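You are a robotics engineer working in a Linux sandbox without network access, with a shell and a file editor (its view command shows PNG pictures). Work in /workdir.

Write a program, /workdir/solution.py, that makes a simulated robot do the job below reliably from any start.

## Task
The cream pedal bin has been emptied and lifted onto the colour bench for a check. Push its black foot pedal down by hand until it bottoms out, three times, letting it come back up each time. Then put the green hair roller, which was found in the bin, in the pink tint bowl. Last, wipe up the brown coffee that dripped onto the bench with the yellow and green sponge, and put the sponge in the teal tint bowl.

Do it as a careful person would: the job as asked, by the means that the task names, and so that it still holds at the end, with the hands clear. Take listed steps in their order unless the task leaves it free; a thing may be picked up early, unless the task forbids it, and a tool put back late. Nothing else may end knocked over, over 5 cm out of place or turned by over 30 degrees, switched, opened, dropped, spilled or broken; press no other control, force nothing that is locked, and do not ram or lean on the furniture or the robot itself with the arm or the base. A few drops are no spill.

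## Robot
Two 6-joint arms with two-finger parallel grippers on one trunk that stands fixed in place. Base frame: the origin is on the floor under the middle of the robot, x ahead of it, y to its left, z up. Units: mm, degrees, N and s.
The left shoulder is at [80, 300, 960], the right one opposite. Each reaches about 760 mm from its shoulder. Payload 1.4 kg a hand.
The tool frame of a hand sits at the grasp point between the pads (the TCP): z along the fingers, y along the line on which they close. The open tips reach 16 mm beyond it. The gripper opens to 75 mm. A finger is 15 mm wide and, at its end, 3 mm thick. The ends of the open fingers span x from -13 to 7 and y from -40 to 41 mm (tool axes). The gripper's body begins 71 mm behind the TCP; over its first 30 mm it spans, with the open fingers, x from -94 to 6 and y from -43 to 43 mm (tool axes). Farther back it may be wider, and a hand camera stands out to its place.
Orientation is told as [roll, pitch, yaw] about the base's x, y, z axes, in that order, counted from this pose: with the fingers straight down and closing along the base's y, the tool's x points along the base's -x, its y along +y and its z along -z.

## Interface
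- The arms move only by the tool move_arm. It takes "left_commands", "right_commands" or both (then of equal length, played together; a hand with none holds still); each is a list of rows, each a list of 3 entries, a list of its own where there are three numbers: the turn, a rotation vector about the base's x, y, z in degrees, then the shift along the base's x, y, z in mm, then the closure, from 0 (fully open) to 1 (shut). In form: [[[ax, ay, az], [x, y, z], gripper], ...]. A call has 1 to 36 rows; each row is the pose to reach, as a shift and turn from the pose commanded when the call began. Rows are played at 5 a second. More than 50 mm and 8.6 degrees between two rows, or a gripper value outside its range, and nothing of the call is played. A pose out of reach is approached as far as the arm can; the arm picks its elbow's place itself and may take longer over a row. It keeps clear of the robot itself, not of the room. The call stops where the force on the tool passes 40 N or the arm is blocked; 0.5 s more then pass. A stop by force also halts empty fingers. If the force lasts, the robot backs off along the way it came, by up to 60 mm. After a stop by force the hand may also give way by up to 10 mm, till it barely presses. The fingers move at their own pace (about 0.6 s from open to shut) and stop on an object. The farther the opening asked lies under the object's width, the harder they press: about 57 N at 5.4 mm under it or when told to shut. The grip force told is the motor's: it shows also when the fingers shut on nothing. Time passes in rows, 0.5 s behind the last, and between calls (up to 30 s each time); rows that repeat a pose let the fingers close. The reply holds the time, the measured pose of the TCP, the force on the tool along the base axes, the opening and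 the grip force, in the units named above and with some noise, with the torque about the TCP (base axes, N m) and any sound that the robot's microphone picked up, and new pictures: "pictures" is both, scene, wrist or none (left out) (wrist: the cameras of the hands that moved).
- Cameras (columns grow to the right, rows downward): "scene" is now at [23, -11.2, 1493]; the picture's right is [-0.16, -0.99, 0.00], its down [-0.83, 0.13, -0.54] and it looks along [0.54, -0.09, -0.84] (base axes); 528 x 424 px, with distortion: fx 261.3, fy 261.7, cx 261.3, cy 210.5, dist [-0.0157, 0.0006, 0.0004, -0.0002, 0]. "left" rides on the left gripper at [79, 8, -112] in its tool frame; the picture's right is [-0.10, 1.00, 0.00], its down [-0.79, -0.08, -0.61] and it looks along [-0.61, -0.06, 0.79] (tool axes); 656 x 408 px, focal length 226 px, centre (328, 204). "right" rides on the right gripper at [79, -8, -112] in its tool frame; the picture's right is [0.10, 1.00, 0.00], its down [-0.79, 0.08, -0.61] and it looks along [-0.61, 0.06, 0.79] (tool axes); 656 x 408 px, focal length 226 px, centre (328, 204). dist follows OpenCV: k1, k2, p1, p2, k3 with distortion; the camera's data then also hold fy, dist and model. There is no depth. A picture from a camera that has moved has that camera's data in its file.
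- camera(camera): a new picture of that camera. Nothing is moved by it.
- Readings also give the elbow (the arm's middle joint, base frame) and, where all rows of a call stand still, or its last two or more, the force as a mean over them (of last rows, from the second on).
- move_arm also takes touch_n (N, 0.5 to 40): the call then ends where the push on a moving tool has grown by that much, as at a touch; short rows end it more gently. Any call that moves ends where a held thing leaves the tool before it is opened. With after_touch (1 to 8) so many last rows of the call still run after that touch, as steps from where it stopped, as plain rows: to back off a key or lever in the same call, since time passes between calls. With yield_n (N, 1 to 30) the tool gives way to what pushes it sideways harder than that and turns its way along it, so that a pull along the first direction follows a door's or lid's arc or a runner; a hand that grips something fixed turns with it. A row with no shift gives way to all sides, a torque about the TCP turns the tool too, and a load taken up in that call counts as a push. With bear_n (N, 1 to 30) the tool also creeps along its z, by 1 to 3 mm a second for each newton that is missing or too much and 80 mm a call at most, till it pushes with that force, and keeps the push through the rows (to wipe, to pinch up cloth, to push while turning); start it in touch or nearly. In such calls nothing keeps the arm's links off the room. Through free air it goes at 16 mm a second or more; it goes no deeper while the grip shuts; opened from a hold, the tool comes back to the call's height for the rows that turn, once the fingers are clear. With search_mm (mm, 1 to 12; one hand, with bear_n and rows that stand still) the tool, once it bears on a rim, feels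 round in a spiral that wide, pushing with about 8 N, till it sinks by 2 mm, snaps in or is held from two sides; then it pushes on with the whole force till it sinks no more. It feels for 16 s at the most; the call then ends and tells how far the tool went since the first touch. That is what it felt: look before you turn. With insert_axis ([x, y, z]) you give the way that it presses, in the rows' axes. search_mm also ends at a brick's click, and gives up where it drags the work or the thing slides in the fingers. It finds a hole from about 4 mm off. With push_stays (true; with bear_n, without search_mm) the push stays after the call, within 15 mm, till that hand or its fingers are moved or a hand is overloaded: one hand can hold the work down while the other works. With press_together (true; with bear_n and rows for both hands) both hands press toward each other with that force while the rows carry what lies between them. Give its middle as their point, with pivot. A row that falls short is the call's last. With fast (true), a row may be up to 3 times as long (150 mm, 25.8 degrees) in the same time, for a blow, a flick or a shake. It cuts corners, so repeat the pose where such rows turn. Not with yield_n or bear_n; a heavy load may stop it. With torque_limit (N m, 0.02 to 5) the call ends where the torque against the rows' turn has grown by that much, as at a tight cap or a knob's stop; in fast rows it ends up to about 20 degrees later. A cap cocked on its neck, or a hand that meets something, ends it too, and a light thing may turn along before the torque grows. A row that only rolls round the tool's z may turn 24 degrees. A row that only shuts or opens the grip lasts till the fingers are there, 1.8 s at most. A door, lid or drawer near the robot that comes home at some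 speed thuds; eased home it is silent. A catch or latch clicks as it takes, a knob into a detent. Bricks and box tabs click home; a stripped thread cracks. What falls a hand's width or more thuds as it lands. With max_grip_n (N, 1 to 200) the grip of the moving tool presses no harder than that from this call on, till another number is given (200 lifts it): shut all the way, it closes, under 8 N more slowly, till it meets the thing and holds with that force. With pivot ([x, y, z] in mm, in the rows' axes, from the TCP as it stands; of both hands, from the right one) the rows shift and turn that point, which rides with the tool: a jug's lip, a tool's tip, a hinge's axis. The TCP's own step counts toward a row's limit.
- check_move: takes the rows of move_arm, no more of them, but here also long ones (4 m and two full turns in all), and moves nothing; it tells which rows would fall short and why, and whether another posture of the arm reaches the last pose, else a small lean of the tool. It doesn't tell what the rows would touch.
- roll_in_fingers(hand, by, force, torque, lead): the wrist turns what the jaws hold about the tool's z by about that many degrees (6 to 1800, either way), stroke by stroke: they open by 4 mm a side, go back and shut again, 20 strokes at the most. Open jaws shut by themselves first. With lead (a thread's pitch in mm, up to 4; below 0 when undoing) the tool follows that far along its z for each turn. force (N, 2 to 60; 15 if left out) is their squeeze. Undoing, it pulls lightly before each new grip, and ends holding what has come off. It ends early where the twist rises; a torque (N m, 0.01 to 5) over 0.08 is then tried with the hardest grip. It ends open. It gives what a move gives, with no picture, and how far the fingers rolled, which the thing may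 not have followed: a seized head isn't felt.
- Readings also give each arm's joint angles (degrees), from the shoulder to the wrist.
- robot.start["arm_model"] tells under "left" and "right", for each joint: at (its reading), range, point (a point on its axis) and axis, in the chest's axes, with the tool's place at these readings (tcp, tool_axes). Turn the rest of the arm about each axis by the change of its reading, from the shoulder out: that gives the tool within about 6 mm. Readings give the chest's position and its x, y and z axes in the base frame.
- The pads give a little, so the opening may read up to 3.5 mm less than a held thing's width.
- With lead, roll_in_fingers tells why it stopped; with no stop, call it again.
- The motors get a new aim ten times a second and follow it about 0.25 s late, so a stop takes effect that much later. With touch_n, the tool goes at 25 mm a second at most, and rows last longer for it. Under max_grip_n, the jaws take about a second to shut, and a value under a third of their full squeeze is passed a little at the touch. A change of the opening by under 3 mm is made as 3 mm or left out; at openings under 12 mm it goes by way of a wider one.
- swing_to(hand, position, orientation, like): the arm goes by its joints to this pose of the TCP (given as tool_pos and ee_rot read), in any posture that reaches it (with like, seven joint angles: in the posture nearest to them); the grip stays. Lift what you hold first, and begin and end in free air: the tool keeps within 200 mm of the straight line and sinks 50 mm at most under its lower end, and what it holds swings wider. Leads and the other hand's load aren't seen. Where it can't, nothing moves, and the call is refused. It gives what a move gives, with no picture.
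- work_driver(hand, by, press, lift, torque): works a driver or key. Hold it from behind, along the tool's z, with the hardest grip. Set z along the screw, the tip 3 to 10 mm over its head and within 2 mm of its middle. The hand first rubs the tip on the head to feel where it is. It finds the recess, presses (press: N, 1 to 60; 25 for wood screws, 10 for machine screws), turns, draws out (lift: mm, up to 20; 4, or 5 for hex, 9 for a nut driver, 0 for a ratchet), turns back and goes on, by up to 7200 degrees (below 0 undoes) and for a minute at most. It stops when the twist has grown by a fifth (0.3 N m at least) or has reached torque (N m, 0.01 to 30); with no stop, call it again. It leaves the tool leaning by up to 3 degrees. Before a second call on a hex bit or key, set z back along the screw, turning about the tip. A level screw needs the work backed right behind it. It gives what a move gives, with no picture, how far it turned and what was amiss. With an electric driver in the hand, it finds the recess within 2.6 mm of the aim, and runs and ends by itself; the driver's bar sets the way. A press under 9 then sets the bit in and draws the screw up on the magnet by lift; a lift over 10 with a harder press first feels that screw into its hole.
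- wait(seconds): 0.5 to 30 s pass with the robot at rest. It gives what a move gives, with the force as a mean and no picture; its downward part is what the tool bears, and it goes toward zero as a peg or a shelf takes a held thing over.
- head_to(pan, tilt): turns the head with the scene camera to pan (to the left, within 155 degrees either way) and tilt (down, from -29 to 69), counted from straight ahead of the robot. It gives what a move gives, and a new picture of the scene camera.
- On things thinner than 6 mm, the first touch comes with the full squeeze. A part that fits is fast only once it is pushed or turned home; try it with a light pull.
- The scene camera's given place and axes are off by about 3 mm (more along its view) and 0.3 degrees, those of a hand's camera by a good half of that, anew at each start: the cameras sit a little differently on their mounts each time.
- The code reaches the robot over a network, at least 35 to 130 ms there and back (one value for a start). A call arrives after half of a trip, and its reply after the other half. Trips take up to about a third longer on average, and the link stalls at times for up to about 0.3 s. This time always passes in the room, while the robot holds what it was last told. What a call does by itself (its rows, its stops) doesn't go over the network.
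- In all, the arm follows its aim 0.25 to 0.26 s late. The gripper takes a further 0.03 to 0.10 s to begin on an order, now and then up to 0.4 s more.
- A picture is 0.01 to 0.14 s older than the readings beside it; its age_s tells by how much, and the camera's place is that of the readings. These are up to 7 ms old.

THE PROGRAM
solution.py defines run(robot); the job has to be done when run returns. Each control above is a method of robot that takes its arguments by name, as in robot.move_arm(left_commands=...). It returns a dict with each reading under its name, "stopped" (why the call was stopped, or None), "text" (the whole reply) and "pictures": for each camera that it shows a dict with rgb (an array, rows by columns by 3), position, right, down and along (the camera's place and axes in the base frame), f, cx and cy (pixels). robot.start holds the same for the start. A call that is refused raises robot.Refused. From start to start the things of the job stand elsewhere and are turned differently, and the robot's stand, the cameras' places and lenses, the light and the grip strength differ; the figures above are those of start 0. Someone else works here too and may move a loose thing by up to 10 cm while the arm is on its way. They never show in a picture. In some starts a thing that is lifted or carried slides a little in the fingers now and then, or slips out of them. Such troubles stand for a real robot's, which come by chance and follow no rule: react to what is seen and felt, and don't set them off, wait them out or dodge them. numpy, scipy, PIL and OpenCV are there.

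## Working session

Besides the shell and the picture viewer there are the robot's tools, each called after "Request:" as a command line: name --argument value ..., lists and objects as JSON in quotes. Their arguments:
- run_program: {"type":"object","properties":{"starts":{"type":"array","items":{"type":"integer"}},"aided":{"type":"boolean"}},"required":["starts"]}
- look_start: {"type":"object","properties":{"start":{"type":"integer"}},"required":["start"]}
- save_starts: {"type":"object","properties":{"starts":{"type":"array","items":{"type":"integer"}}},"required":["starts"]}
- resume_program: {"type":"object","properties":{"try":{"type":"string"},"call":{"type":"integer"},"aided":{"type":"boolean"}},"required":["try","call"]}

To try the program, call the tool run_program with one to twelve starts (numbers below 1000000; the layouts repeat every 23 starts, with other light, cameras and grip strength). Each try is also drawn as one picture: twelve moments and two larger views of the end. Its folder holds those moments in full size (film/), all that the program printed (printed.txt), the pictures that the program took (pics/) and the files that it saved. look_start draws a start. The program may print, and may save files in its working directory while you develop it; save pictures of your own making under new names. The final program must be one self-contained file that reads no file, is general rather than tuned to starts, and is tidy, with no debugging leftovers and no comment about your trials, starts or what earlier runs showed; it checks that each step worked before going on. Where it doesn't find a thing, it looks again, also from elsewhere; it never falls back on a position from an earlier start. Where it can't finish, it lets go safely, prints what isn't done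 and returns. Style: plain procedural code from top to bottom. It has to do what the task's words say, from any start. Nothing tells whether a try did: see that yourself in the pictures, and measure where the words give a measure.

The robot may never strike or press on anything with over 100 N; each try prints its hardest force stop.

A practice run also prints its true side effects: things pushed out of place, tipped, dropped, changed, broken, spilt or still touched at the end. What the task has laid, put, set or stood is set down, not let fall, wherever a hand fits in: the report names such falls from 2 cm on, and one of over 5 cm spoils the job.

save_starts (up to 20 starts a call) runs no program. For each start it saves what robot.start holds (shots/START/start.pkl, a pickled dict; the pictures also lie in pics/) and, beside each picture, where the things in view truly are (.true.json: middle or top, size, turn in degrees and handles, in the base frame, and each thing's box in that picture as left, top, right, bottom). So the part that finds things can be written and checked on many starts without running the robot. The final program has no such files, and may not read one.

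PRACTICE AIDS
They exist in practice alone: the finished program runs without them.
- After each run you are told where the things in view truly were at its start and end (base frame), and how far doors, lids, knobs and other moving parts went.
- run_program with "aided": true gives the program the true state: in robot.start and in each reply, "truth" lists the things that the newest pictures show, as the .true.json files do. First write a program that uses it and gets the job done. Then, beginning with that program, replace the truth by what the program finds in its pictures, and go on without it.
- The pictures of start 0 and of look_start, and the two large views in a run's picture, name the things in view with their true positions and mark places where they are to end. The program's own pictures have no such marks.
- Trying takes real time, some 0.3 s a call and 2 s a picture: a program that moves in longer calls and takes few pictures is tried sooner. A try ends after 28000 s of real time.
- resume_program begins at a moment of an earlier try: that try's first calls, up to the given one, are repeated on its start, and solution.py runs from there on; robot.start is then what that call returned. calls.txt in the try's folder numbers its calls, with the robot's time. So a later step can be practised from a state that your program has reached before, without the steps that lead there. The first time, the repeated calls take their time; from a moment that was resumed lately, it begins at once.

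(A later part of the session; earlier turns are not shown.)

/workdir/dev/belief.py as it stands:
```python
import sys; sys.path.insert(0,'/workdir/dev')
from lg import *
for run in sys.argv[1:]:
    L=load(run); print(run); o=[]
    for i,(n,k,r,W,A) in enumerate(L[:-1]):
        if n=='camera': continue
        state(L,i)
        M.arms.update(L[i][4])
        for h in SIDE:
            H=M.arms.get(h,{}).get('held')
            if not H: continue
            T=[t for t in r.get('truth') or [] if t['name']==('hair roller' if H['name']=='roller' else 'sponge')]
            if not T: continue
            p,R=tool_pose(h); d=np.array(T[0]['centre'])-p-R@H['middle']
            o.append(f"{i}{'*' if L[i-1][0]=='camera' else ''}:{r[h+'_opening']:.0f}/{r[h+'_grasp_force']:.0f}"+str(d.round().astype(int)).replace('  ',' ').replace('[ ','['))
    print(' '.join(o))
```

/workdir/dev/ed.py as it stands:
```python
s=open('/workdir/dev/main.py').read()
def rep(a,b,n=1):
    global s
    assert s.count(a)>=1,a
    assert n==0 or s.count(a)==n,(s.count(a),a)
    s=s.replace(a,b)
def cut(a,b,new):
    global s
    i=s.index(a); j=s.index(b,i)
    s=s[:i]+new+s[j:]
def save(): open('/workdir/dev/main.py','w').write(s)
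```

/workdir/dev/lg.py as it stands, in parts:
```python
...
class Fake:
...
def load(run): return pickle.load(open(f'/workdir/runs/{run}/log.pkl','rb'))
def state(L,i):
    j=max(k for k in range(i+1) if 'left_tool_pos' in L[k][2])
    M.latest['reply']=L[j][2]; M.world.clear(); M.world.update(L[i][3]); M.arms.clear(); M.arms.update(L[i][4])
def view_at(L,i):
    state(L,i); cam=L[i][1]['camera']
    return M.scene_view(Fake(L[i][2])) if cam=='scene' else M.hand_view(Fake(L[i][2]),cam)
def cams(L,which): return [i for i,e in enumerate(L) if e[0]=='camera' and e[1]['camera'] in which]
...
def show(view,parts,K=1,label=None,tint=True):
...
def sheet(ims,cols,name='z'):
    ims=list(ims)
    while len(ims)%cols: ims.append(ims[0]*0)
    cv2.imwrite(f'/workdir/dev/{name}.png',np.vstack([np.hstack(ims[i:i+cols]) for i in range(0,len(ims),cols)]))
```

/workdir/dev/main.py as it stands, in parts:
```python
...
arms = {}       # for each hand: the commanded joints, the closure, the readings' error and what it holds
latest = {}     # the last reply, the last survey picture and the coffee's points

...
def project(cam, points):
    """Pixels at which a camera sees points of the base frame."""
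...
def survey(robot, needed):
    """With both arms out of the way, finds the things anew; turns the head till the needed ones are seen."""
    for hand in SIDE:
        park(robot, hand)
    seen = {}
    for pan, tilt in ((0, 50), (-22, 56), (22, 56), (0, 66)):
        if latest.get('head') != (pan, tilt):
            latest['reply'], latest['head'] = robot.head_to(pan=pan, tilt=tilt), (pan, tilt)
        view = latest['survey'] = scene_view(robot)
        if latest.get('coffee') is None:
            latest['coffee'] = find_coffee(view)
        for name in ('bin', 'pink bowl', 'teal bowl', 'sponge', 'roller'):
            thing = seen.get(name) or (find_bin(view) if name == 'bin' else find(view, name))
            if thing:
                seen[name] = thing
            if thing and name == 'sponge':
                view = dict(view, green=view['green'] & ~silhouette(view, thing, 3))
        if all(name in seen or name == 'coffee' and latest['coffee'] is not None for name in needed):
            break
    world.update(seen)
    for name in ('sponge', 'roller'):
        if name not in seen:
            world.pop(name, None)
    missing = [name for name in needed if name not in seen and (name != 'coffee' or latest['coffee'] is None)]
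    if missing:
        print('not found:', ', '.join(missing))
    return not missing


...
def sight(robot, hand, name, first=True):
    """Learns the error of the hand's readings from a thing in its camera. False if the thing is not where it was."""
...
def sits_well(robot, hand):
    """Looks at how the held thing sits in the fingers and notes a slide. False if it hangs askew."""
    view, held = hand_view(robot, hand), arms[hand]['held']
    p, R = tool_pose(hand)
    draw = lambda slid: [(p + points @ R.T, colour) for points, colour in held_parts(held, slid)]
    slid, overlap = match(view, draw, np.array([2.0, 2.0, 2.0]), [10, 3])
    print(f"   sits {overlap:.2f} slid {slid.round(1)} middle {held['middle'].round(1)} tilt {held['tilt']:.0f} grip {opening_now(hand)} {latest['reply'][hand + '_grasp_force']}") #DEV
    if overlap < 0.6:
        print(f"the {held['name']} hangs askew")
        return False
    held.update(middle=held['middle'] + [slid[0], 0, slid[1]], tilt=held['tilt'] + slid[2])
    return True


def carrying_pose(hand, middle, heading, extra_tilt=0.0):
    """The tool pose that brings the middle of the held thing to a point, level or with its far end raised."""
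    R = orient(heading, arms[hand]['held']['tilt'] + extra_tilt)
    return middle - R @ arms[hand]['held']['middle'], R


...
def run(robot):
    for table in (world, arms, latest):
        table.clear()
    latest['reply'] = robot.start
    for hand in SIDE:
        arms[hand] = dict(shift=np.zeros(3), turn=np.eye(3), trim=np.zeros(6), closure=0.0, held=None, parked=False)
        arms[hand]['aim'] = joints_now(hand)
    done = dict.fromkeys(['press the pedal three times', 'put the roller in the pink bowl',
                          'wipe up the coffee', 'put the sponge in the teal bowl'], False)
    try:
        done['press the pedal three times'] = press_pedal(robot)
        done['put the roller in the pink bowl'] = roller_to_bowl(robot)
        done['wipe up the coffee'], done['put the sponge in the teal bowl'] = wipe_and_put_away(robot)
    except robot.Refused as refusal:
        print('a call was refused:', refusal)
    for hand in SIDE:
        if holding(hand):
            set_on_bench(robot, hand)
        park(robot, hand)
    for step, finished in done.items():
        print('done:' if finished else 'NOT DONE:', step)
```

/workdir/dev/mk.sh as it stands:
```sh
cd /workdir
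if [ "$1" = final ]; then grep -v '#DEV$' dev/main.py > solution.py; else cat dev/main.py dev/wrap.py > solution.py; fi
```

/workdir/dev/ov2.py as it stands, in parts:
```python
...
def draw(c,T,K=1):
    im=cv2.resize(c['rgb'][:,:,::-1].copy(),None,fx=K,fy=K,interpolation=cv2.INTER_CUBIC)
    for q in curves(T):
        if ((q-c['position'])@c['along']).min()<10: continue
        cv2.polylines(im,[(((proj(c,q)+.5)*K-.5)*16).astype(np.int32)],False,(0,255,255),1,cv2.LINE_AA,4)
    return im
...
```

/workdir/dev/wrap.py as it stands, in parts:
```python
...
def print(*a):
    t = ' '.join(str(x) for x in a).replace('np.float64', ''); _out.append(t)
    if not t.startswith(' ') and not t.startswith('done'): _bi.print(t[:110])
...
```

```bash
cd /workdir && python - <<'EOF'
import sys; sys.path.insert(0,'dev')
from ed import *
cut("    if overlap < 0.6:\n        print(f\"the {held['name']} hangs","def carrying_pose",
'''    if (overlap < 0.6 or held['name'] == 'sponge' and abs(slid[2]) > 12) and latest['regrips'] < 3:
        print(f"the {held['name']} hangs askew")
        latest['regrips'] += 1
        return False
    held['middle'] = held['middle'] + [slid[0], 0, slid[1]]
    return True


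''')
rep("    latest['reply'] = robot.start\n","    latest.update(reply=robot.start, head=None, coffee=None, regrips=0)\n")
rep("latest.get('head')","latest['head']")
rep("latest.get('coffee')","latest['coffee']")
rep("latest = {}     # the last reply, the last survey picture and the coffee's points","latest = {}     # the last reply, the last survey picture, the coffee's points and the like")
save()
EOF
sh dev/mk.sh
```

```text
(no output)
```

Request:
run_program --starts '[29,30,32,34,35,36]' --aided true

```text
start 29: the program ran to its end; ended at 247 s after 119 calls; force stops 0; side effects: none; picture: runs/011_start29/film.png
truly, at the start (base frame, mm): pedal middle [501.0, -55.0, 899.0], turned to -0.0 degrees (shut 0.0, open 6.0); hair roller middle [462.0, -246.0, 887.0], turned -49.0 degrees; tint bowl middle [501.0, -426.0, 888.0], turned 158.0 degrees; sponge middle [451.0, 32.0, 876.0]; tint bowl middle [661.0, 152.0, 888.0], turned -90.0 degrees; tint brush middle [454.0, 480.0, 863.0], turned 0.0 degrees; kitchen scale tare button middle [613.0, 455.0, 879.0], slid to -0.0 (shut 0.0, open 2.0); tint bowl middle [661.0, 332.0, 888.0], turned -90.0 degrees; tint brush middle [454.0, 550.0, 863.0], turned 0.0 degrees; middle right top colour drawer middle [547.0, -468.0, 660.0], slid to 0.0 (shut 0.0, open 352.0); kitchen scale middle [699.0, 510.0, 869.0], turned -90.0 degrees; wringer crank middle [749.0, 450.0, 1069.0], turned to 0.0 degrees (shut 0.0, open 360.0); pedal bin middle [651.0, -55.0, 1032.0], turned -90.0 degrees; hair tress middle [744.0, -272.0, 863.0], its own corners [[615.0, -229.0, 863.0], [613.0, -304.0, 864.0], [872.0, -309.0, 863.0], [874.0, -234.0, 863.0]], 100% lying open; colour cream tube middle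 [730.0, 510.0, 1080.0], turned -90.0 degrees; hair tress middle [744.0, -372.0, 863.0], its own corners [[615.0, -329.0, 863.0], [613.0, -404.0, 863.0], [873.0, -409.0, 863.0], [874.0, -334.0, 863.0]], 100% lying open
truly, at the end (base frame, mm): pedal middle [501.0, -55.0, 899.0], turned to -0.0 degrees (shut 0.0, open 6.0); hair roller middle [523.0, -434.0, 891.0], turned -74.0 degrees; tint bowl middle [501.0, -426.0, 888.0], turned 158.0 degrees; sponge middle [659.0, 168.0, 898.0]; tint bowl middle [659.0, 152.0, 888.0], turned -90.0 degrees; tint brush middle [454.0, 550.0, 863.0], turned 0.0 degrees; tint brush middle [454.0, 480.0, 863.0], turned 0.0 degrees; kitchen scale tare button middle [613.0, 455.0, 879.0], slid to -0.0 (shut 0.0, open 2.0)
truly, parts that move: pedal turns from 0 (shut) to 6 (open) degrees: -0 at the start, -0 to 6.5 on the way, -0 at the end; kitchen scale tare button slides from 0 (shut) to 2 (open) mm: -0 at the start, -0 to -0 on the way, -0 at the end; middle right top colour drawer slides from 0 (shut) to 352 (open) mm: 0 at the start, 0 to 0 on the way, 0 at the end; wringer crank turns from 0 (shut) to 360 (open) degrees: 0 at the start, 0 to 0 on the way, 0 at the end; pedal bin lid turns from 0 (shut) to 94 (open) degrees: -0 at the start, -0 to 22.9 on the way, -0 at the end; 30 vol developer pump slides from 0 (shut) to 13 (open) mm: -0 at the start, -0 to -0 on the way, -0 at the end; flat iron arm turns from 9 (shut) to 0 (open) degrees: 9 at the start, 9 to 9 on the way, 9 at the end; middle left colour door turns from 0 (shut) to 100 (open) degrees: 0 at the start, 0 to 0 on the way, 0 at the end
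left arm: stopped in row 24 (left hand): the held thing left the tool; the commanded pose is now the measured

start 30: the program ran to its end; ended at 283 s after 136 calls; force stops 0; side effects: none; picture: runs/011_start30/film.png
truly, at the start (base frame, mm): pedal middle [576.0, -55.0, 899.0], turned to -0.0 degrees (shut 0.0, open 6.0); hair roller middle [516.0, -229.0, 887.0], turned 168.0 degrees; tint bowl middle [482.0, -408.0, 888.0], turned -69.0 degrees; sponge middle [480.0, -53.0, 876.0]; tint bowl middle [737.0, 152.0, 888.0], turned -90.0 degrees; tint brush middle [530.0, 480.0, 863.0], turned 0.0 degrees; tint brush middle [530.0, 550.0, 863.0], turned 0.0 degrees; kitchen scale tare button middle [689.0, 455.0, 879.0], slid to -0.0 (shut 0.0, open 2.0); tint bowl middle [737.0, 332.0, 888.0], turned -90.0 degrees; middle right top colour drawer middle [597.0, -468.0, 660.0], slid to 0.0 (shut 0.0, open 352.0); kitchen scale middle [775.0, 510.0, 869.0], turned -90.0 degrees
truly, at the end (base frame, mm): pedal middle [576.0, -55.0, 899.0], turned to -0.0 degrees (shut 0.0, open 6.0); hair roller middle [476.0, -394.0, 891.0], turned 152.0 degrees; tint bowl middle [482.0, -408.0, 888.0], turned -69.0 degrees; sponge middle [737.0, 168.0, 900.0]; tint bowl middle [737.0, 152.0, 888.0], turned -90.0 degrees; tint brush middle [530.0, 550.0, 863.0], turned 0.0 degrees; tint brush middle [530.0, 480.0, 863.0], turned 0.0 degrees; colour cream tube middle [546.0, 690.0, 869.0], turned -90.0 degrees; colour cream tube middle [546.0, 745.0, 869.0], turned -90.0 degrees
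truly, parts that move: pedal turns from 0 (shut) to 6 (open) degrees: -0 at the start, -0 to 6.5 on the way, -0 at the end; kitchen scale tare button slides from 0 (shut) to 2 (open) mm: -0 at the start, -0 to -0 on the way, -0 at the end; middle right top colour drawer slides from 0 (shut) to 352 (open) mm: 0 at the start, 0 to 0 on the way, 0 at the end; wringer crank turns from 0 (shut) to 360 (open) degrees: 0 at the start, 0 to 0 on the way, 0 at the end; pedal bin lid turns from 0 (shut) to 94 (open) degrees: -0 at the start, -0 to 34.6 on the way, -0 at the end; 30 vol developer pump slides from 0 (shut) to 13 (open) mm: -0 at the start, -0 to -0 on the way, -0 at the end; foil feed button slides from 0 (shut) to 3 (open) mm: -0 at the start, -0 to -0 on the way, -0 at the end; 20 vol developer pump slides from 0 (shut) to 13 (open) mm: -0 at the start, -0 to -0 on the way, -0 at the end

start 32: the program ran to its end; ended at 273 s after 126 calls; force stops 0; side effects: none; picture: runs/011_start32/film.png
truly, at the start (base frame, mm): pedal middle [576.0, -5.0, 899.0], turned to -0.0 degrees (shut 0.0, open 6.0); hair roller middle [494.0, -152.0, 887.0], turned -63.0 degrees; tint bowl middle [538.0, -363.0, 888.0], turned 13.0 degrees; sponge middle [551.0, 86.0, 876.0]; tint bowl middle [750.0, 210.0, 888.0], turned 5.0 degrees; tint brush middle [529.0, 530.0, 863.0], turned 0.0 degrees; middle right top colour drawer middle [597.0, -418.0, 660.0], slid to 0.0 (shut 0.0, open 352.0); tint brush middle [529.0, 600.0, 863.0], turned 0.0 degrees; tint bowl middle [736.0, 382.0, 888.0], turned -90.0 degrees; kitchen scale tare button middle [688.0, 505.0, 879.0], slid to -0.0 (shut 0.0, open 2.0); hair tress middle [794.0, -322.0, 863.0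], its own corners [[665.0, -279.0, 863.0], [663.0, -354.0, 863.0], [923.0, -359.0, 863.0], [924.0, -284.0, 863.0]], 100% lying open; hair tress middle [794.0, -222.0, 863.0], its own corners [[665.0, -179.0, 863.0], [663.0, -254.0, 864.0], [922.0, -259.0, 863.0], [924.0, -184.0, 863.0]], 100% lying open; hair tress middle [794.0, -422.0, 863.0], its own corners [[665.0, -379.0, 863.0], [663.0, -454.0, 863.0], [923.0, -459.0, 863.0], [924.0, -384.0, 864.0]], 100% lying open; pedal bin middle [726.0, -5.0, 1032.0], turned -90.0 degrees; middle left colour door middle [438.0, 177.0, 458.0], turned to 0.0 degrees (shut 0.0, open 100.0)
truly, at the end (base frame, mm): pedal middle [577.0, -4.0, 899.0], turned to -0.0 degrees (shut 0.0, open 6.0); hair roller middle [523.0, -368.0, 891.0], turned -81.0 degrees; tint bowl middle [538.0, -363.0, 888.0], turned 13.0 degrees; sponge middle [726.0, 207.0, 897.0]; tint bowl middle [743.0, 210.0, 888.0], turned 3.0 degrees; tint brush middle [529.0, 530.0, 863.0], turned 0.0 degrees; tint brush middle [529.0, 600.0, 863.0], turned 0.0 degrees; colour cream tube middle [546.0, 740.0, 869.0], turned -90.0 degrees
truly, parts that move: pedal turns from 0 (shut) to 6 (open) degrees: -0 at the start, -0 to 6.5 on the way, -0 at the end; middle right top colour drawer slides from 0 (shut) to 352 (open) mm: 0 at the start, 0 to 0 on the way, 0 at the end; kitchen scale tare button slides from 0 (shut) to 2 (open) mm: -0 at the start, -0 to -0 on the way, -0 at the end; middle left colour door turns from 0 (shut) to 100 (open) degrees: 0 at the start, 0 to 0 on the way, 0 at the end; pedal bin lid turns from 0 (shut) to 94 (open) degrees: -0 at the start, -0 to 28.7 on the way, -0 at the end; 30 vol developer pump slides from 0 (shut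) to 13 (open) mm: -0 at the start, -0 to -0 on the way, -0 at the end; foil feed button slides from 0 (shut) to 3 (open) mm: -0 at the start, -0 to -0 on the way, -0 at the end; flat iron arm turns from 9 (shut) to 0 (open) degrees: 9 at the start, 9 to 9 on the way, 9 at the end
the bin is not where it was

start 34: the program ran to its end; ended at 351 s after 197 calls; force stops 0; side effects: benchsponge was laid on the spill, not wiped over it; picture: runs/011_start34/film.png
truly, at the start (base frame, mm): pedal middle [561.0, -24.0, 899.0], turned to -0.0 degrees (shut 0.0, open 6.0); hair roller middle [521.0, -125.0, 887.0], turned -123.0 degrees; tint bowl middle [528.0, -349.0, 888.0], turned 125.0 degrees; sponge middle [505.0, 62.0, 876.0]; tint bowl middle [722.0, 183.0, 888.0], turned -90.0 degrees; tint brush middle [515.0, 511.0, 863.0], turned 0.0 degrees; tint brush middle [515.0, 581.0, 863.0], turned 0.0 degrees; middle right top colour drawer middle [597.0, -418.0, 660.0], slid to 0.0 (shut 0.0, open 352.0); tint bowl middle [722.0, 363.0, 888.0], turned -90.0 degrees; kitchen scale tare button middle [674.0, 486.0, 879.0], slid to -0.0 (shut 0.0, open 2.0); hair tress middle [794.0, -322.0, 863.0], its own corners [[665.0, -279.0, 863.0], [663.0, -354.0, 863.0], [923.0, -359.0, 863.0], [924.0, -284.0, 863.0]], 100% lying open; hair tress middle [794.0, -222.0, 863.0], its own corners [[665.0, -179.0, 863.0], [663.0, -254.0, 864.0], [922.0, -259.0, 863.0], [924.0, -184.0, 863.0]], 100% lying open; hair tress middle [794.0, -422.0, 863.0], its own corners [[665.0, -379.0, 863.0], [663.0, -454.0, 863.0], [923.0, -459.0, 863.0], [924.0, -384.0, 864.0]], 100% lying open; pedal bin middle [711.0, -24.0, 1032.0], turned -90.0 degrees; kitchen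 scale middle [760.0, 541.0, 869.0], turned -90.0 degrees; middle left colour door middle [438.0, 177.0, 458.0], turned to 0.0 degrees (shut 0.0, open 100.0)
truly, at the end (base frame, mm): pedal middle [561.0, -24.0, 899.0], turned to -0.0 degrees (shut 0.0, open 6.0); hair roller middle [541.0, -364.0, 891.0], turned -165.0 degrees; tint bowl middle [528.0, -349.0, 888.0], turned 125.0 degrees; sponge middle [463.0, -116.0, 876.0]; tint bowl middle [722.0, 183.0, 888.0], turned -90.0 degrees; tint brush middle [515.0, 581.0, 863.0], turned 0.0 degrees; tint brush middle [515.0, 511.0, 863.0], turned 0.0 degrees; colour cream tube middle [546.0, 740.0, 869.0], turned -90.0 degrees
truly, parts that move: pedal turns from 0 (shut) to 6 (open) degrees: -0 at the start, -0 to 6.5 on the way, -0 at the end; middle right top colour drawer slides from 0 (shut) to 352 (open) mm: 0 at the start, 0 to 0 on the way, 0 at the end; kitchen scale tare button slides from 0 (shut) to 2 (open) mm: -0 at the start, -0 to -0 on the way, -0 at the end; middle left colour door turns from 0 (shut) to 100 (open) degrees: 0 at the start, 0 to 0 on the way, 0 at the end; pedal bin lid turns from 0 (shut) to 94 (open) degrees: -0 at the start, -0 to 30.9 on the way, -0 at the end; 30 vol developer pump slides from 0 (shut) to 13 (open) mm: -0 at the start, -0 to -0 on the way, -0 at the end; flat iron arm turns from 9 (shut) to 0 (open) degrees: 9 at the start, 9 to 9 on the way, 9 at the end; foil feed button slides from 0 (shut) to 3 (open) mm: -0 at the start, -0 to -0 on the way, -0 at the end
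the sponge is not where it was
the sponge is not where it was
the sponge is not where it was
the sponge is not where it was
the sponge is not where it was
the sponge is not where it was
NOT DONE: wipe up the coffee
NOT DONE: put the sponge in the teal bowl

start 35: the program ran to its end; ended at 258 s after 129 calls; force stops 0; side effects: none; picture: runs/011_start35/film.png
truly, at the start (base frame, mm): pedal middle [501.0, 45.0, 899.0], turned to -0.0 degrees (shut 0.0, open 6.0); hair roller middle [475.0, -85.0, 887.0], turned 153.0 degrees; tint bowl middle [476.0, -223.0, 888.0], turned -180.0 degrees; sponge middle [454.0, 184.0, 876.0]; tint bowl middle [661.0, 252.0, 888.0], turned -90.0 degrees; tint brush middle [454.0, 580.0, 863.0], turned 0.0 degrees; tint bowl middle [661.0, 432.0, 888.0], turned -90.0 degrees; kitchen scale tare button middle [613.0, 555.0, 879.0], slid to -0.0 (shut 0.0, open 2.0); middle right top colour drawer middle [547.0, -368.0, 660.0], slid to 0.0 (shut 0.0, open 352.0); pedal bin middle [651.0, 45.0, 1032.0], turned -90.0 degrees; tint brush middle [454.0, 650.0, 863.0], turned 0.0 degrees; kitchen scale middle [699.0, 610.0, 869.0], turned -90.0 degrees; middle left colour door middle [388.0, 227.0, 458.0], turned to 0.0 degrees (shut 0.0, open 100.0); hair tress middle [744.0, -272.0, 863.0], its own corners [[615.0, -229.0, 863.0], [613.0, -304.0, 863.0], [873.0, -309.0, 863.0], [874.0, -234.0, 863.0]], 100% lying open; hair tress middle [744.0, -372.0, 863.0], its own corners [[615.0, -329.0, 863.0], [613.0, -404.0, 863.0], [873.0, -409.0, 863.0], [874.0, -334.0, 864.0]], 100% lying open
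truly, at the end (base frame, mm): pedal middle [501.0, 45.0, 899.0], turned to -0.0 degrees (shut 0.0, open 6.0); hair roller middle [494.0, -224.0, 891.0], turned 166.0 degrees; tint bowl middle [476.0, -223.0, 888.0], turned -180.0 degrees; sponge middle [662.0, 270.0, 896.0]; tint bowl middle [662.0, 252.0, 888.0], turned -90.0 degrees; tint brush middle [454.0, 580.0, 863.0], turned 0.0 degrees; tint brush middle [454.0, 650.0, 863.0], turned 0.0 degrees; paddle brush middle [420.0, -826.0, 874.0], turned -93.0 degrees; colour cream tube middle [496.0, 790.0, 869.0], turned -90.0 degrees
truly, parts that move: pedal turns from 0 (shut) to 6 (open) degrees: -0 at the start, -0 to 6.5 on the way, -0 at the end; kitchen scale tare button slides from 0 (shut) to 2 (open) mm: -0 at the start, -0 to -0 on the way, -0 at the end; middle right top colour drawer slides from 0 (shut) to 352 (open) mm: 0 at the start, 0 to 0 on the way, 0 at the end; middle left colour door turns from 0 (shut) to 100 (open) degrees: 0 at the start, 0 to 0 on the way, 0 at the end; pedal bin lid turns from 0 (shut) to 94 (open) degrees: -0 at the start, -0 to 13.5 on the way, -0 at the end; wringer crank turns from 0 (shut) to 360 (open) degrees: 0 at the start, 0 to 0 on the way, 0 at the end; 30 vol developer pump slides from 0 (shut) to 13 (open) mm: -0 at the start, -0 to -0 on the way, -0 at the end; 20 vol developer pump slides from 0 (shut) to 13 (open) mm: -0 at the start, -0 to -0 on the way, -0 at the end

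start 36: the program ran to its end; ended at 263 s after 131 calls; force stops 0; side effects: none; picture: runs/011_start36/film.png
truly, at the start (base frame, mm): pedal middle [548.0, -5.0, 899.0], turned to -0.0 degrees (shut 0.0, open 6.0); hair roller middle [531.0, -95.0, 887.0], turned -123.0 degrees; tint bowl middle [527.0, -420.0, 888.0], turned -137.0 degrees; sponge middle [512.0, 163.0, 876.0]; tint bowl middle [709.0, 202.0, 888.0], turned -90.0 degrees; tint brush middle [502.0, 530.0, 863.0], turned 0.0 degrees; middle right top colour drawer middle [597.0, -418.0, 660.0], slid to 0.0 (shut 0.0, open 352.0); tint bowl middle [709.0, 382.0, 888.0], turned -90.0 degrees; tint brush middle [502.0, 600.0, 863.0], turned 0.0 degrees; kitchen scale tare button middle [661.0, 505.0, 879.0], slid to -0.0 (shut 0.0, open 2.0); hair tress middle [794.0, -322.0, 863.0], its own corners [[665.0, -279.0, 863.0], [663.0, -354.0, 863.0], [923.0, -359.0, 863.0], [924.0, -284.0, 863.0]], 100% lying open; hair tress middle [794.0, -222.0, 863.0], its own corners [[665.0, -179.0, 863.0], [663.0, -254.0, 864.0], [922.0, -259.0, 863.0], [924.0, -184.0, 863.0]], 100% lying open; hair tress middle [794.0, -422.0, 863.0], its own corners [[665.0, -379.0, 863.0], [663.0, -454.0, 863.0], [923.0, -459.0, 863.0], [924.0, -384.0, 864.0]], 100% lying open; pedal bin middle [698.0, -5.0, 1032.0], turned -90.0 degrees; kitchen scale middle [747.0, 560.0, 869.0], turned -90.0 degrees; middle left colour door middle [438.0, 177.0, 458.0], turned to 0.0 degrees (shut 0.0, open 100.0)
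truly, at the end (base frame, mm): pedal middle [548.0, -5.0, 899.0], turned to -0.0 degrees (shut 0.0, open 6.0); hair roller middle [542.0, -405.0, 891.0], turned 167.0 degrees; tint bowl middle [525.0, -418.0, 888.0], turned -139.0 degrees; sponge middle [712.0, 219.0, 900.0]; tint bowl middle [709.0, 202.0, 888.0], turned -90.0 degrees; tint brush middle [502.0, 530.0, 863.0], turned 0.0 degrees; tint brush middle [502.0, 600.0, 863.0], turned 0.0 degrees; colour cream tube middle [546.0, 740.0, 869.0], turned -90.0 degrees
truly, parts that move: pedal turns from 0 (shut) to 6 (open) degrees: -0 at the start, -0 to 6.5 on the way, -0 at the end; middle right top colour drawer slides from 0 (shut) to 352 (open) mm: 0 at the start, 0 to 0 on the way, 0 at the end; kitchen scale tare button slides from 0 (shut) to 2 (open) mm: -0 at the start, -0 to -0 on the way, -0 at the end; middle left colour door turns from 0 (shut) to 100 (open) degrees: 0 at the start, 0 to 0 on the way, 0 at the end; pedal bin lid turns from 0 (shut) to 94 (open) degrees: -0 at the start, -0 to 31.7 on the way, -0 at the end; 30 vol developer pump slides from 0 (shut) to 13 (open) mm: -0 at the start, -0 to -0 on the way, -0 at the end; foil feed button slides from 0 (shut) to 3 (open) mm: -0 at the start, -0 to -0 on the way, -0 at the end; flat iron arm turns from 9 (shut) to 0 (open) degrees: 9 at the start, 9 to 9 on the way, 9 at the end
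left arm: stopped in row 7 (left hand): the held thing left the tool; the commanded pose is now the measured o
left arm: stopped in row 20 (left hand): the held thing left the tool; the commanded pose is now the measured
```

```bash
cd /workdir && echo == 34; grep -v '^   push\|call' runs/011_start34/dev.txt | cut -c1-200 | sed 's/  */ /g' | sed -n '20,75p'; echo == 32; head -24 runs/011_start32/dev.txt | cut -c1-200 | sed 's/  */ /g'
```

```text
== 34
 bowl plan (0, 0, 0, 0, 53, array([ 538., -366., 895.]))
 T 70 144.1 hair roller [536, -364, 967] 1
 sight pink bowl overlap 0.96 shift [-2.2 0.1 -0.8] turn [-1.8 1. 0.4] dyaw 0.2
 T 72 146.8 hair roller [542, -365, 913] 1
 T 73 148.6 hair roller [541, -364, 893] 1
 T 74 150.4 hair roller [541, -364, 891] 0
 lies_in roller 1.0 1558.314676932654
 grip plan None
 grip plan {'score': (0.7180035377522387), 'gap': (16.754100956509987), 'hand': 'right', 'p': array([512.78032512, 76.94592849, 883. ]), 'heading': (70.05707282421244), 'tilt': 35, 'dev': (-
 sight sponge overlap 0.97 shift [ 5.4 -2.4 -7.9] turn [-1.7 -1.5 1.1] dyaw -0.0
 sight sponge overlap 0.97 shift [ 6.3 -3. -5.8] turn [-2. -1.4 1.3] dyaw -0.0
 sight sponge overlap 0.97 shift [ 6.7 -3. -6.4] turn [-2. -1.2 1.4] dyaw -0.0
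 sight sponge overlap 0.96 shift [ 4.2 -0.8 -4.5] turn [-1.9 -1.4 1.7] dyaw -0.0
 miss [3.2 4.5 6.3]
 sight sponge overlap 0.96 shift [ 4.2 -0.6 -4. ] turn [-1.8 -1.6 1.6] dyaw 0.0
 miss [-0.2 -0.4 1.3]
 T 94 182.8 sponge [511, 62, 877] None
 T 95 184.9 sponge [513, 63, 945] None
 sits 0.75 slid [ 1.6 4.7 -1.7] middle [17.7 0. -2.2] tilt 35 grip 33.5 8.2
 T 97 186.3 sponge [514, 62, 948] None
 T 98 191.7 sponge [462, -118, 958] None
 T 99 193.8 sponge [463, -117, 895] None
 T 100 195.4 sponge [462, -118, 883] None
 T 101 197.2 sponge [464, -115, 876] None
 T 102 199.3 sponge [463, -116, 876] None
 grip plan {'score': (16.446038363389317), 'gap': (18.33770041356417), 'hand': 'left', 'p': array([ 465.94719612, -116.77530168, 880. ]), 'heading': (312.4472348194578), 'tilt': 45, 'dev': (
 sight sponge overlap 0.95 shift [-0.3 -8.1 0.9] turn [-0.8 -4.6 -0.6] dyaw -0.0
 sight sponge overlap 0.95 shift [-0.7 -7.3 3.4] turn [-0.6 -4.3 -0.4] dyaw -0.0
 sight sponge overlap 0.91 shift [-2. -1.9 10.2] turn [-4.9 -8.6 0.5] dyaw -0.0
 miss [-5.6 2.7 8.3]
 sight sponge overlap 0.91 shift [-0.2 -0.7 12. ] turn [ -5.6 -10.4 1.6] dyaw -0.0
the sponge is not where it was
 grip plan {'score': (12.35342600802445), 'gap': (18.337700413564058), 'hand': 'left', 'p': array([ 466.05557093, -116.86149414, 880. ]), 'heading': (312.4494816707034), 'tilt': 45, 'dev': (
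 sight sponge overlap 0.95 shift [ 0.2 -7.9 0.1] turn [-1.1 -4.6 -1. ] dyaw 0.0
 sight sponge overlap 0.95 shift [-1.7 -9. 3.1] turn [-0.7 -4.2 -0.9] dyaw -0.0
 sight sponge overlap 0.95 shift [-1.9 -8.4 3. ] turn [-0.7 -4.1 -0.6] dyaw -0.0
 sight sponge overlap 0.90 shift [-4.2 -4. 10.4] turn [-5.1 -8.4 0.3] dyaw -0.0
 miss [-4.3 0.1 12.1]
 sight sponge overlap 0.89 shift [-2.5 -4.2 11.4] turn [-5.5 -9.8 1.1] dyaw -0.0
the sponge is not where it was
 grip plan {'score': (12.332287524881458), 'gap': (18.33770041356417), 'hand': 'left', 'p': array([ 466.07348515, -116.84732728, 880. ]), 'heading': (312.4153400287692), 'tilt': 45, 'dev': (
 sight sponge overlap 0.96 shift [-0.2 -9.3 -0.4] turn [-0.9 -4.8 -0.8] dyaw 0.0
 sight sponge overlap 0.95 shift [-0.1 -7.6 3.3] turn [-0.7 -4.3 -0.6] dyaw -0.0
 sight sponge overlap 0.92 shift [-1.4 -1.9 9.8] turn [-4.7 -8.1 0.3] dyaw -0.0
 miss [-4.3 3.1 6.4]
 sight sponge overlap 0.91 shift [-0.4 -1.4 11.8] turn [-5.6 -9.9 1.3] dyaw -0.0
the sponge is not where it was
 grip plan {'score': (12.85054131730199), 'gap': (18.337700413563944), 'hand': 'left', 'p': array([ 466.04242233, -116.78287307, 880. ]), 'heading': (312.43042323693464), 'tilt': 45, 'dev': 
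 sight sponge overlap 0.95 shift [ 0.2 -8.7 -0.3] turn [-0.9 -4.8 -0.7] dyaw 0.0
 sight sponge overlap 0.95 shift [-0.3 -7.4 3.4] turn [-0.6 -4.3 -0.5] dyaw -0.0
 sight sponge overlap 0.94 shift [ 0.3 -6.4 3.3] turn [-0.7 -4.2 -0.3] dyaw -0.0
 sight sponge overlap 0.90 shift [-2. -1.9 10.2] turn [-5.1 -8.4 0.5] dyaw -0.0
 miss [-4.5 0.1 10. ]
 sight sponge overlap 0.91 shift [-1.9 -2.6 12.2] turn [ -5.9 -10.3 1.5] dyaw -0.0
the sponge is not where it was
 grip plan {'score': (12.355223291962929), 'gap': (18.337700413564058), 'hand': 'left', 'p': array([ 466.03145239, -116.86154068, 880. ]), 'heading': (312.55927002264036), 'tilt': 45, 'dev':
== 32
 T 1 1.6 hair roller [494, -152, 887] 0
 T 1 1.6 pink [538, -363, 888] 0
 T 1 1.6 sponge [551, 86, 876] None
 T 1 1.6 teal [750, 210, 888] 0
 press plan 23.243942529079877 left (0, 0, 35, -85)
 sight bin overlap 0.85 shift [ 5.1 -17.3 -19. ] turn [-0.3 -4.5 -1.8] dyaw 2.3
 sight bin overlap 0.84 shift [ -3.4 -49.8 -16.4] turn [-0.4 -3.8 -1.4] dyaw -15.1
the bin is not where it was
 press plan 23.909829486049563 right (0, 15, 35, 85)
 sight bin overlap 0.91 shift [ 0.3 8.1 -6. ] turn [ 0.7 -2. 0.2] dyaw 0.4
 sight bin overlap 0.89 shift [-2.4 10.4 -5.5] turn [ 0.7 -2.2 0.2] dyaw 0.6
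 push 8.0 travel 1.7 [-9. -4. -8.] [-0.1, -0.2, 11.2] [0.0]
 push 11.0 travel 2.7 [-9. -5. -9.] [-0.8, 0.2, 13.0] [0.0]
 push 14.0 travel 6.3 [-10. -6. -13.] [-4.1, -1.6, 14.8] [0.5]
 T 25 56.7 sponge [551, 86, 877] None
 push 17.0 travel 16.6 [-12. -6. -23.] [-1.5, -1.0, 16.9] [2.7]
 T 26 58.2 sponge [546, 120, 876] None
 call 26 58.2 ['heard: click']
 push 20.0 travel 35.0 [-12. -7. -42.] [-0.7, -0.5, 18.1] heard: click [6.5]
 push 23.0 travel 43.0 [-14. -8. -50.] [-2.7, -0.1, 25.4] [6.5]
 push 26.0 travel 44.5 [-14. -8. -51.] [-5.6, -1.7, 29.1] [6.5]
 call 30 69.0 ['heard: thud']
 push 14.0 travel 4.7 [-14. -6. -11.] [-5.3, -2.9, 13.7] [0.2]
 push 17.0 travel 14.5 [-15. -7. -21.] [-1.2, -1.1, 16.6] [2.2]
```

```bash
cd /workdir && export OMP_NUM_THREADS=1; python dev/belief.py 011_start29 011_start36; for s in 29 30 32 35 36; do echo == $s; grep 'sits\|miss\|grip plan\|bowl plan\|brown\|stopped\|wipe h' runs/011_start$s/dev.txt | cut -c1-230 | sed "s/  */ /g; s/{'score.*'hand'/ /; s/'p': array//" | sed -n '6,$p'; done
```

```text
011_start29
61:34/9[-2 -2 0] 64*:34/10[0 8 1] 66*:34/9[-2 0 -3] 68*:34/9[-2 -2 -1] 69:34/9[-2 -2 -1] 90:34/11[-4 -1 -5] 92*:34/11[-8 -4 3] 93:34/11[-8 -4 4] 94:34/11[-6 -3 7] 95:33/10[-6 4 6] 96:33/8[-8 -7 8] 97:34/11[-8 -3 3] 98:34/10[-7 -2 4] 99:34/11[-7 -2 4] 100:34/11[-7 -2 6] 101:33/10[-6 3 6] 102:33/11[-6 1 5] 103:33/11[-7 -1 3] 104:33/11[-7 -4 4] 107*:33/11[-8 1 3] 109*:33/12[-5 -3 2] 111*:33/12[-6 -4 1] 112:33/11[-6 -4 1]
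011_start36
68:34/16[-11  5  1] 71*:34/16[-12  5  1] 73*:34/16[-9 3 0] 75*:34/16[-7 7 0] 76:34/16[-7 8 0] 95:32/12[-13  2 -4] 97*:32/11[-14 -1  2] 98:32/11[-14  0  3] 99:32/11[-14  1  5] 100:33/11[-15  3  5] 101:33/11[-14  1  2] 102:33/11[-15  1  2] 103:33/10[-14  0  3] 104:33/11[-14  1  4] 105:33/11[-13  3  6] 106:33/12[-14  2  5] 107:33/11[-15  2  1] 108:33/12[-15  0  2] 110*:33/11[-15  2  2] 111:33/11[-15  1  3] 112:33/11[-14  2  5] 113:33/11[-14  3  7] 114:33/12[-15 -4  7] 115:33/11[-14  1  2] 116:33/11[-15  0  3] 119*:33/11[-18  2  3] 121*:33/11[-19 -5  4] 123*:33/10[-18 -6  2] 124:33/11[-18 -6  2] 125:33/11[-19 -5  1]
== 29
 bowl plan (0, 0, 0, 0, 50, array([ 524., -432., 897.]))
 grip plan  : 'left', ([455.37000517, 33.33559866, 880. ]), 'heading': (313.59888487241386), 'tilt': 40, 'dev': (0, 0)}
 miss [-10. -0.4 6.6]
 miss [ 1. -1.2 -3.4]
 sits 0.85 slid [ 1.8 5.9 -7.2] middle [ 1.2 0. -0.2] tilt 40 grip 33.6 10.9
 wipe height -4.618327460729688
 wipe height -4.118327460729688
left arm: stopped in row 24 (left hand): the held thing left the tool; the commanded pose is now the measured one
 brownness 0.017 1.0
 sits 0.84 slid [-0.5 1.2 -7.1] middle [3. 0. 5.7] tilt 40 grip 32.9 11.2
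 bowl plan (0, 0, 0, 4, 27, array([663., 172., 903.]))
 bowl plan (0, 0, 0, 2, 27, array([663., 172., 903.]))
== 30
 bowl plan (0, 0, 0, 0, 58, array([ 474., -391., 900.]))
 grip plan None
 grip plan  : 'right', ([483.21755572, -51.5051448 , 881.5 ]), 'heading': (60.85196840818513), 'tilt': 30, 'dev': (-5, 0)}
 miss [1.2 0.6 2.2]
 sits 0.84 slid [ 0.1 5.1 -1.9] middle [ 4.9 -0. 6.1] tilt 30 grip 33.0 9.6
 grip plan  : 'left', ([ 472.22489285, -159.87698848, 880. ]), 'heading': (311.68481478844285), 'tilt': 45, 'dev': (0, 0)}
 miss [-5.5 0.6 6. ]
 miss [ 2.4 -0.9 1.8]
 sits 0.84 slid [ 1.1 1.3 -5.7] middle [5.8 0. 2.4] tilt 45 grip 33.0 10.8
 wipe height -6.738790901074935
 wipe height -6.638790901075026
 brownness 0.014 1.0
 sits 0.84 slid [ 0.1 0.5 -5.3] middle [6.9 0. 3.7] tilt 45 grip 33.0 11.3
 bowl plan (0, 4, 14, 20, 15, array([739., 175., 912.]))
 bowl plan (0, 4, 16, 22, 10, array([739., 175., 912.]))
== 32
 bowl plan (0, 0, 0, 0, 56, array([ 521., -368., 899.]))
 grip plan  : 'left', ([549.71417339, 122.0821373 , 883. ]), 'heading': (270.4220344867243), 'tilt': 40, 'dev': (10, 0)}
 miss [-0.7 0.8 8. ]
 miss [-2. 0.1 1.1]
 sits 0.69 slid [ 3.2 4. -2.4] middle [ 3.7 -0. 7.6] tilt 40 grip 33.9 8.8
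 wipe height -2.1347707119093684
 wipe height -1.2347707119093911
 brownness 0.008 1.0
 sits 0.69 slid [ 0.6 2.4 -0.3] middle [ 6.9 0. 11.6] tilt 40 grip 32.8 8.8
 bowl plan (0, 0, 16, 22, 22, array([733., 214., 913.]))
 bowl plan (0, 0, 12, 18, 21, array([734., 214., 912.]))
== 35
 bowl plan (0, 0, 0, 0, 56, array([ 497., -226., 899.]))
 grip plan  : 'left', ([462.4744747 , 184.18756473, 880. ]), 'heading': (-1.0719845427309225), 'tilt': 40, 'dev': (0, 0)}
 miss [-6.6 2.3 8.7]
 miss [ 6.4 -0.1 -4.3]
 miss [-7.7 3.3 7.8]
 grip plan  : 'left', ([462.35486109, 184.19504159, 880. ]), 'heading': (-1.0855890825539949), 'tilt': 40, 'dev': (0, 0)}
 miss [-6. 2.6 9.7]
 miss [ 4.3 -2.7 -3.2]
 miss [-4.9 3.3 4.3]
 sits 0.83 slid [ 0.9 -2.3 -1.2] middle [ 1.6 -0. 9.5] tilt 40 grip 33.0 10.7
 wipe height 0.10311863517063102
 wipe height 0.20311863517065376
 brownness 0.018 1.0
 sits 0.83 slid [-0.3 0.7 -1.2] middle [2.5 0. 7.2] tilt 40 grip 33.0 11.8
 bowl plan (0, 0, 6, 10, 34, array([670., 274., 904.]))
 bowl plan (0, 0, 2, 6, 35, array([671., 274., 904.]))
== 36
 bowl plan (0, 0, 0, 0, 33, array([ 548., -414., 895.]))
 bowl plan (0, 0, 0, 0, 33, array([ 548., -414., 895.]))
 grip plan  : 'left', ([523.8064023, 164.4009107, 880. ]), 'heading': (285.81589429242166), 'tilt': 40, 'dev': (0, 0)}
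 miss [-7.3 4.4 9.4]
 miss [0.7 0.7 0.1]
 sits 0.85 slid [ 4.5 1.9 -7.3] middle [ 3.2 -0. 2.7] tilt 40 grip 32.5 11.7
 wipe height -3.0347881060106374
left arm: stopped in row 7 (left hand): the held thing left the tool; the commanded pose is now the measured one
 wipe height -2.1347881060105465
left arm: stopped in row 20 (left hand): the held thing left the tool; the commanded pose is now the measured one
 brownness 0.039 1.0
 wipe height -3.0347881060106374
 brownness 0.016 1.0
 sits 0.85 slid [-0.7 0.8 -6.3] middle [7.7 0. 4.6] tilt 40 grip 32.8 10.9
 bowl plan (0, 0, 14, 20, 23, array([728., 224., 907.]))
 bowl plan (0, 0, 12, 18, 27, array([728., 224., 907.]))
```

```bash
cd /workdir && export OMP_NUM_THREADS=1; cat > dev/sg.py <<'EOF'
import sys,json; sys.path.insert(0,'/workdir/dev')
from lg import *
def sight_im(L,i,name,first=False,tint=True):
    state(L,i); h=L[i][1]['camera']; out=[]; M.print=lambda *a:out.append(a[0])
    keep={}
    om=M.match
    def spy(view,draw,spread,blurs):
        x,ov=om(view,draw,spread,blurs); keep.update(view=view,d0=draw(x*0),d1=draw(x),x=x,ov=ov); return x,ov
    M.match=spy; M.arms[h]=dict(M.arms[h]); M.sight(Fake(L[i][2]),h,name,first); M.match=om
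    im=show(keep['view'],keep['d1'],1,f"{i} {keep['ov']:.2f} {keep['x'].round().astype(int)}",tint)
    for P,c in keep['d0']:
        cv2.polylines(im,[cv2.convexHull(project(keep['view'],P).clip(-5000,5000).astype(np.int32))],True,(255,0,0),1,cv2.LINE_AA)
    return im
EOF
cat > /tmp/v6.py <<'EOF'
import sys; sys.path.insert(0,'/workdir/dev')
from sg import *
L=load('011_start34'); I=[i for i in cams(L,('left',)) if i>102][:4]
ims=[sight_im(L,i,'sponge',k==0) for k,i in enumerate(I)]
L=load('011_start32'); I=cams(L,('left','right'))[:4]
ims+=[sight_im(L,i,'bin',k%2==0) for k,i in enumerate(I)]
sheet(ims,2)
EOF
python /tmp/v6.py
```

```text
(no output)
```

View /workdir/dev/z.png

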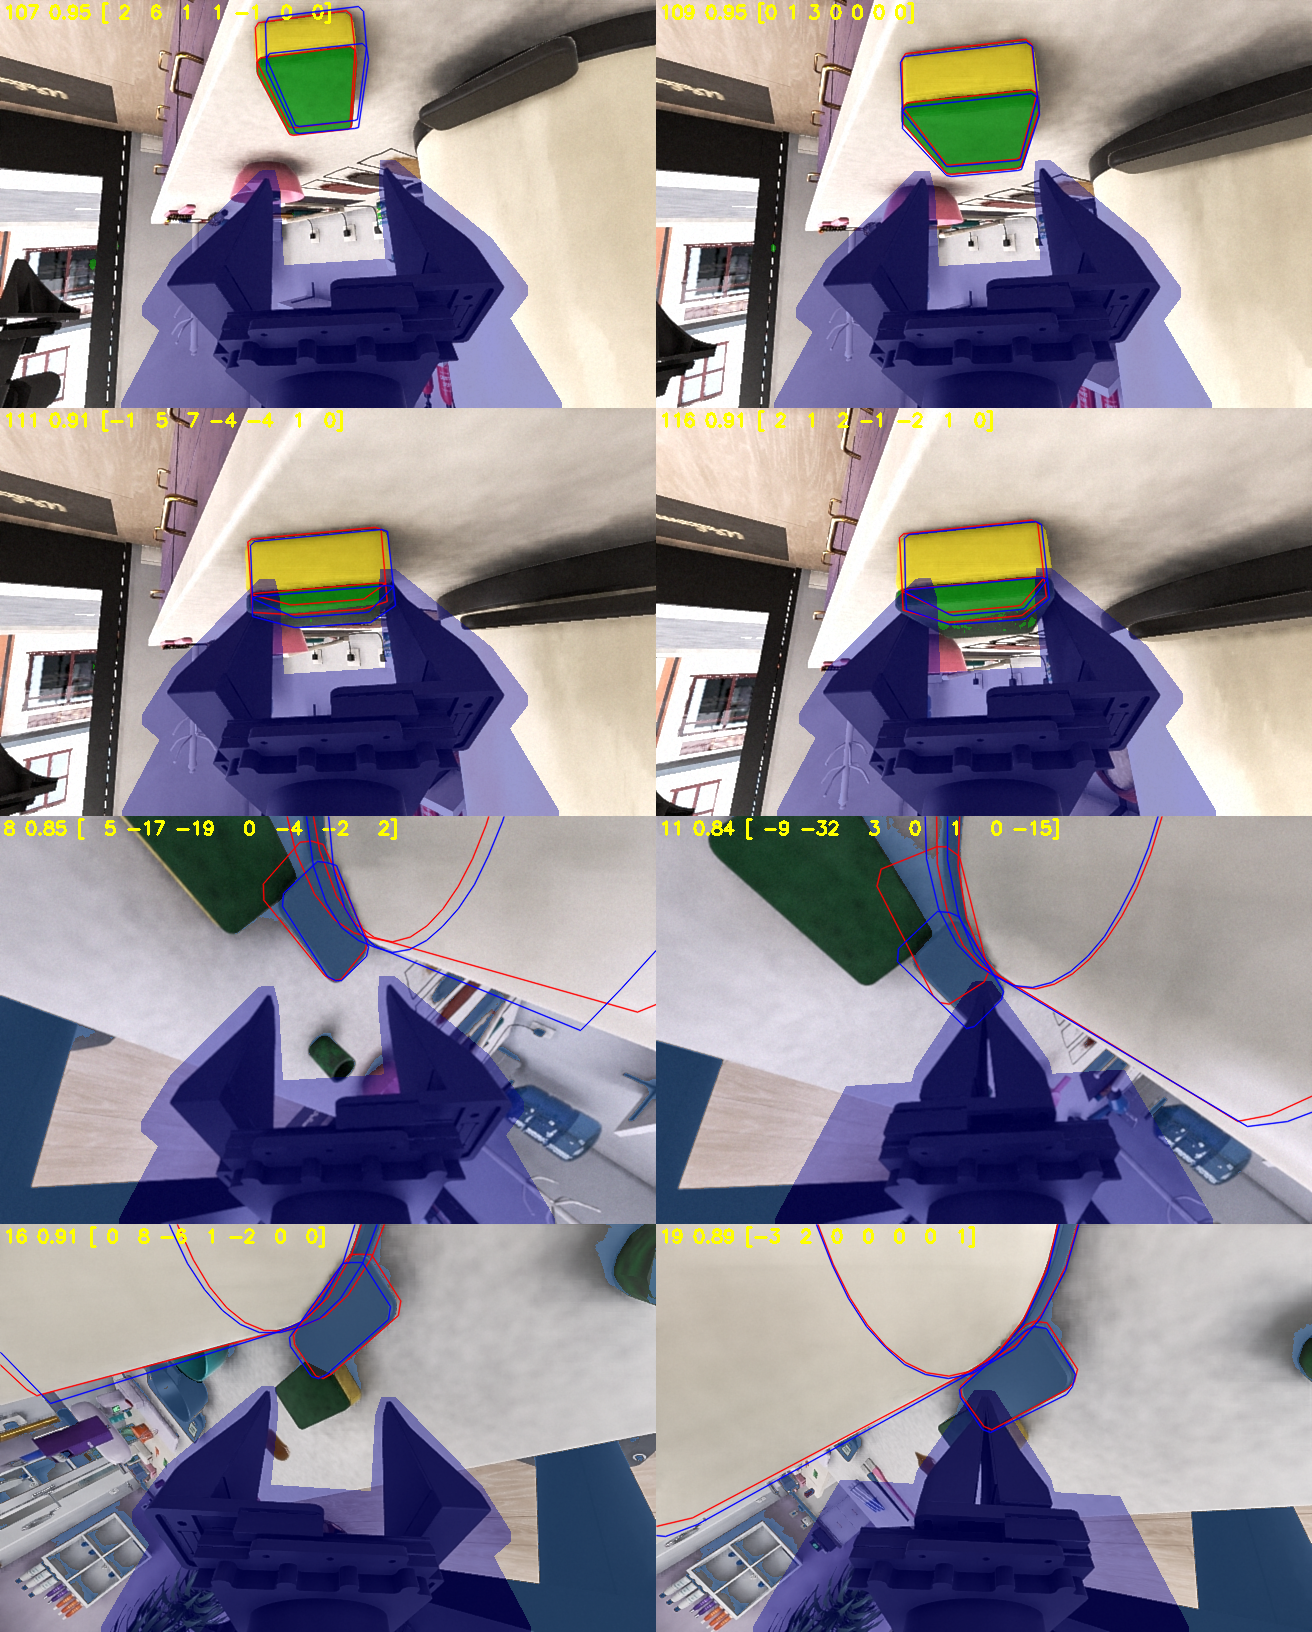

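```bash
cd /workdir && export OMP_NUM_THREADS=1; cat > /tmp/v7.py <<'EOF'
import sys,glob,os; sys.path.insert(0,'/workdir/dev')
from sg import *
import matplotlib; 
EOF
cat > /tmp/v7.py <<'EOF'
import sys,glob,os; sys.path.insert(0,'/workdir/dev')
from sg import *
ims=[]
for run in sorted(glob.glob('runs/01[01]*')):
    L=load(os.path.basename(run)); i=cams(L,('left','right'))[1]
    v=view_at(L,i); val=v['tone'].max(2)
    im=v['rgb'][:,:,::-1].copy()
    for lo,hi,c in((0,.25,(255,0,0)),(.25,.32,(255,200,0)),(.32,.38,(0,255,0)),(.38,.45,(0,0,255))):
        m=v['dark']&(val>=lo)&(val<hi)&v['known']; im[m]=c
    ims.append(im[:300,100:560])
sheet(ims,4)
EOF
python /tmp/v7.py
```

```text
(no output)
```

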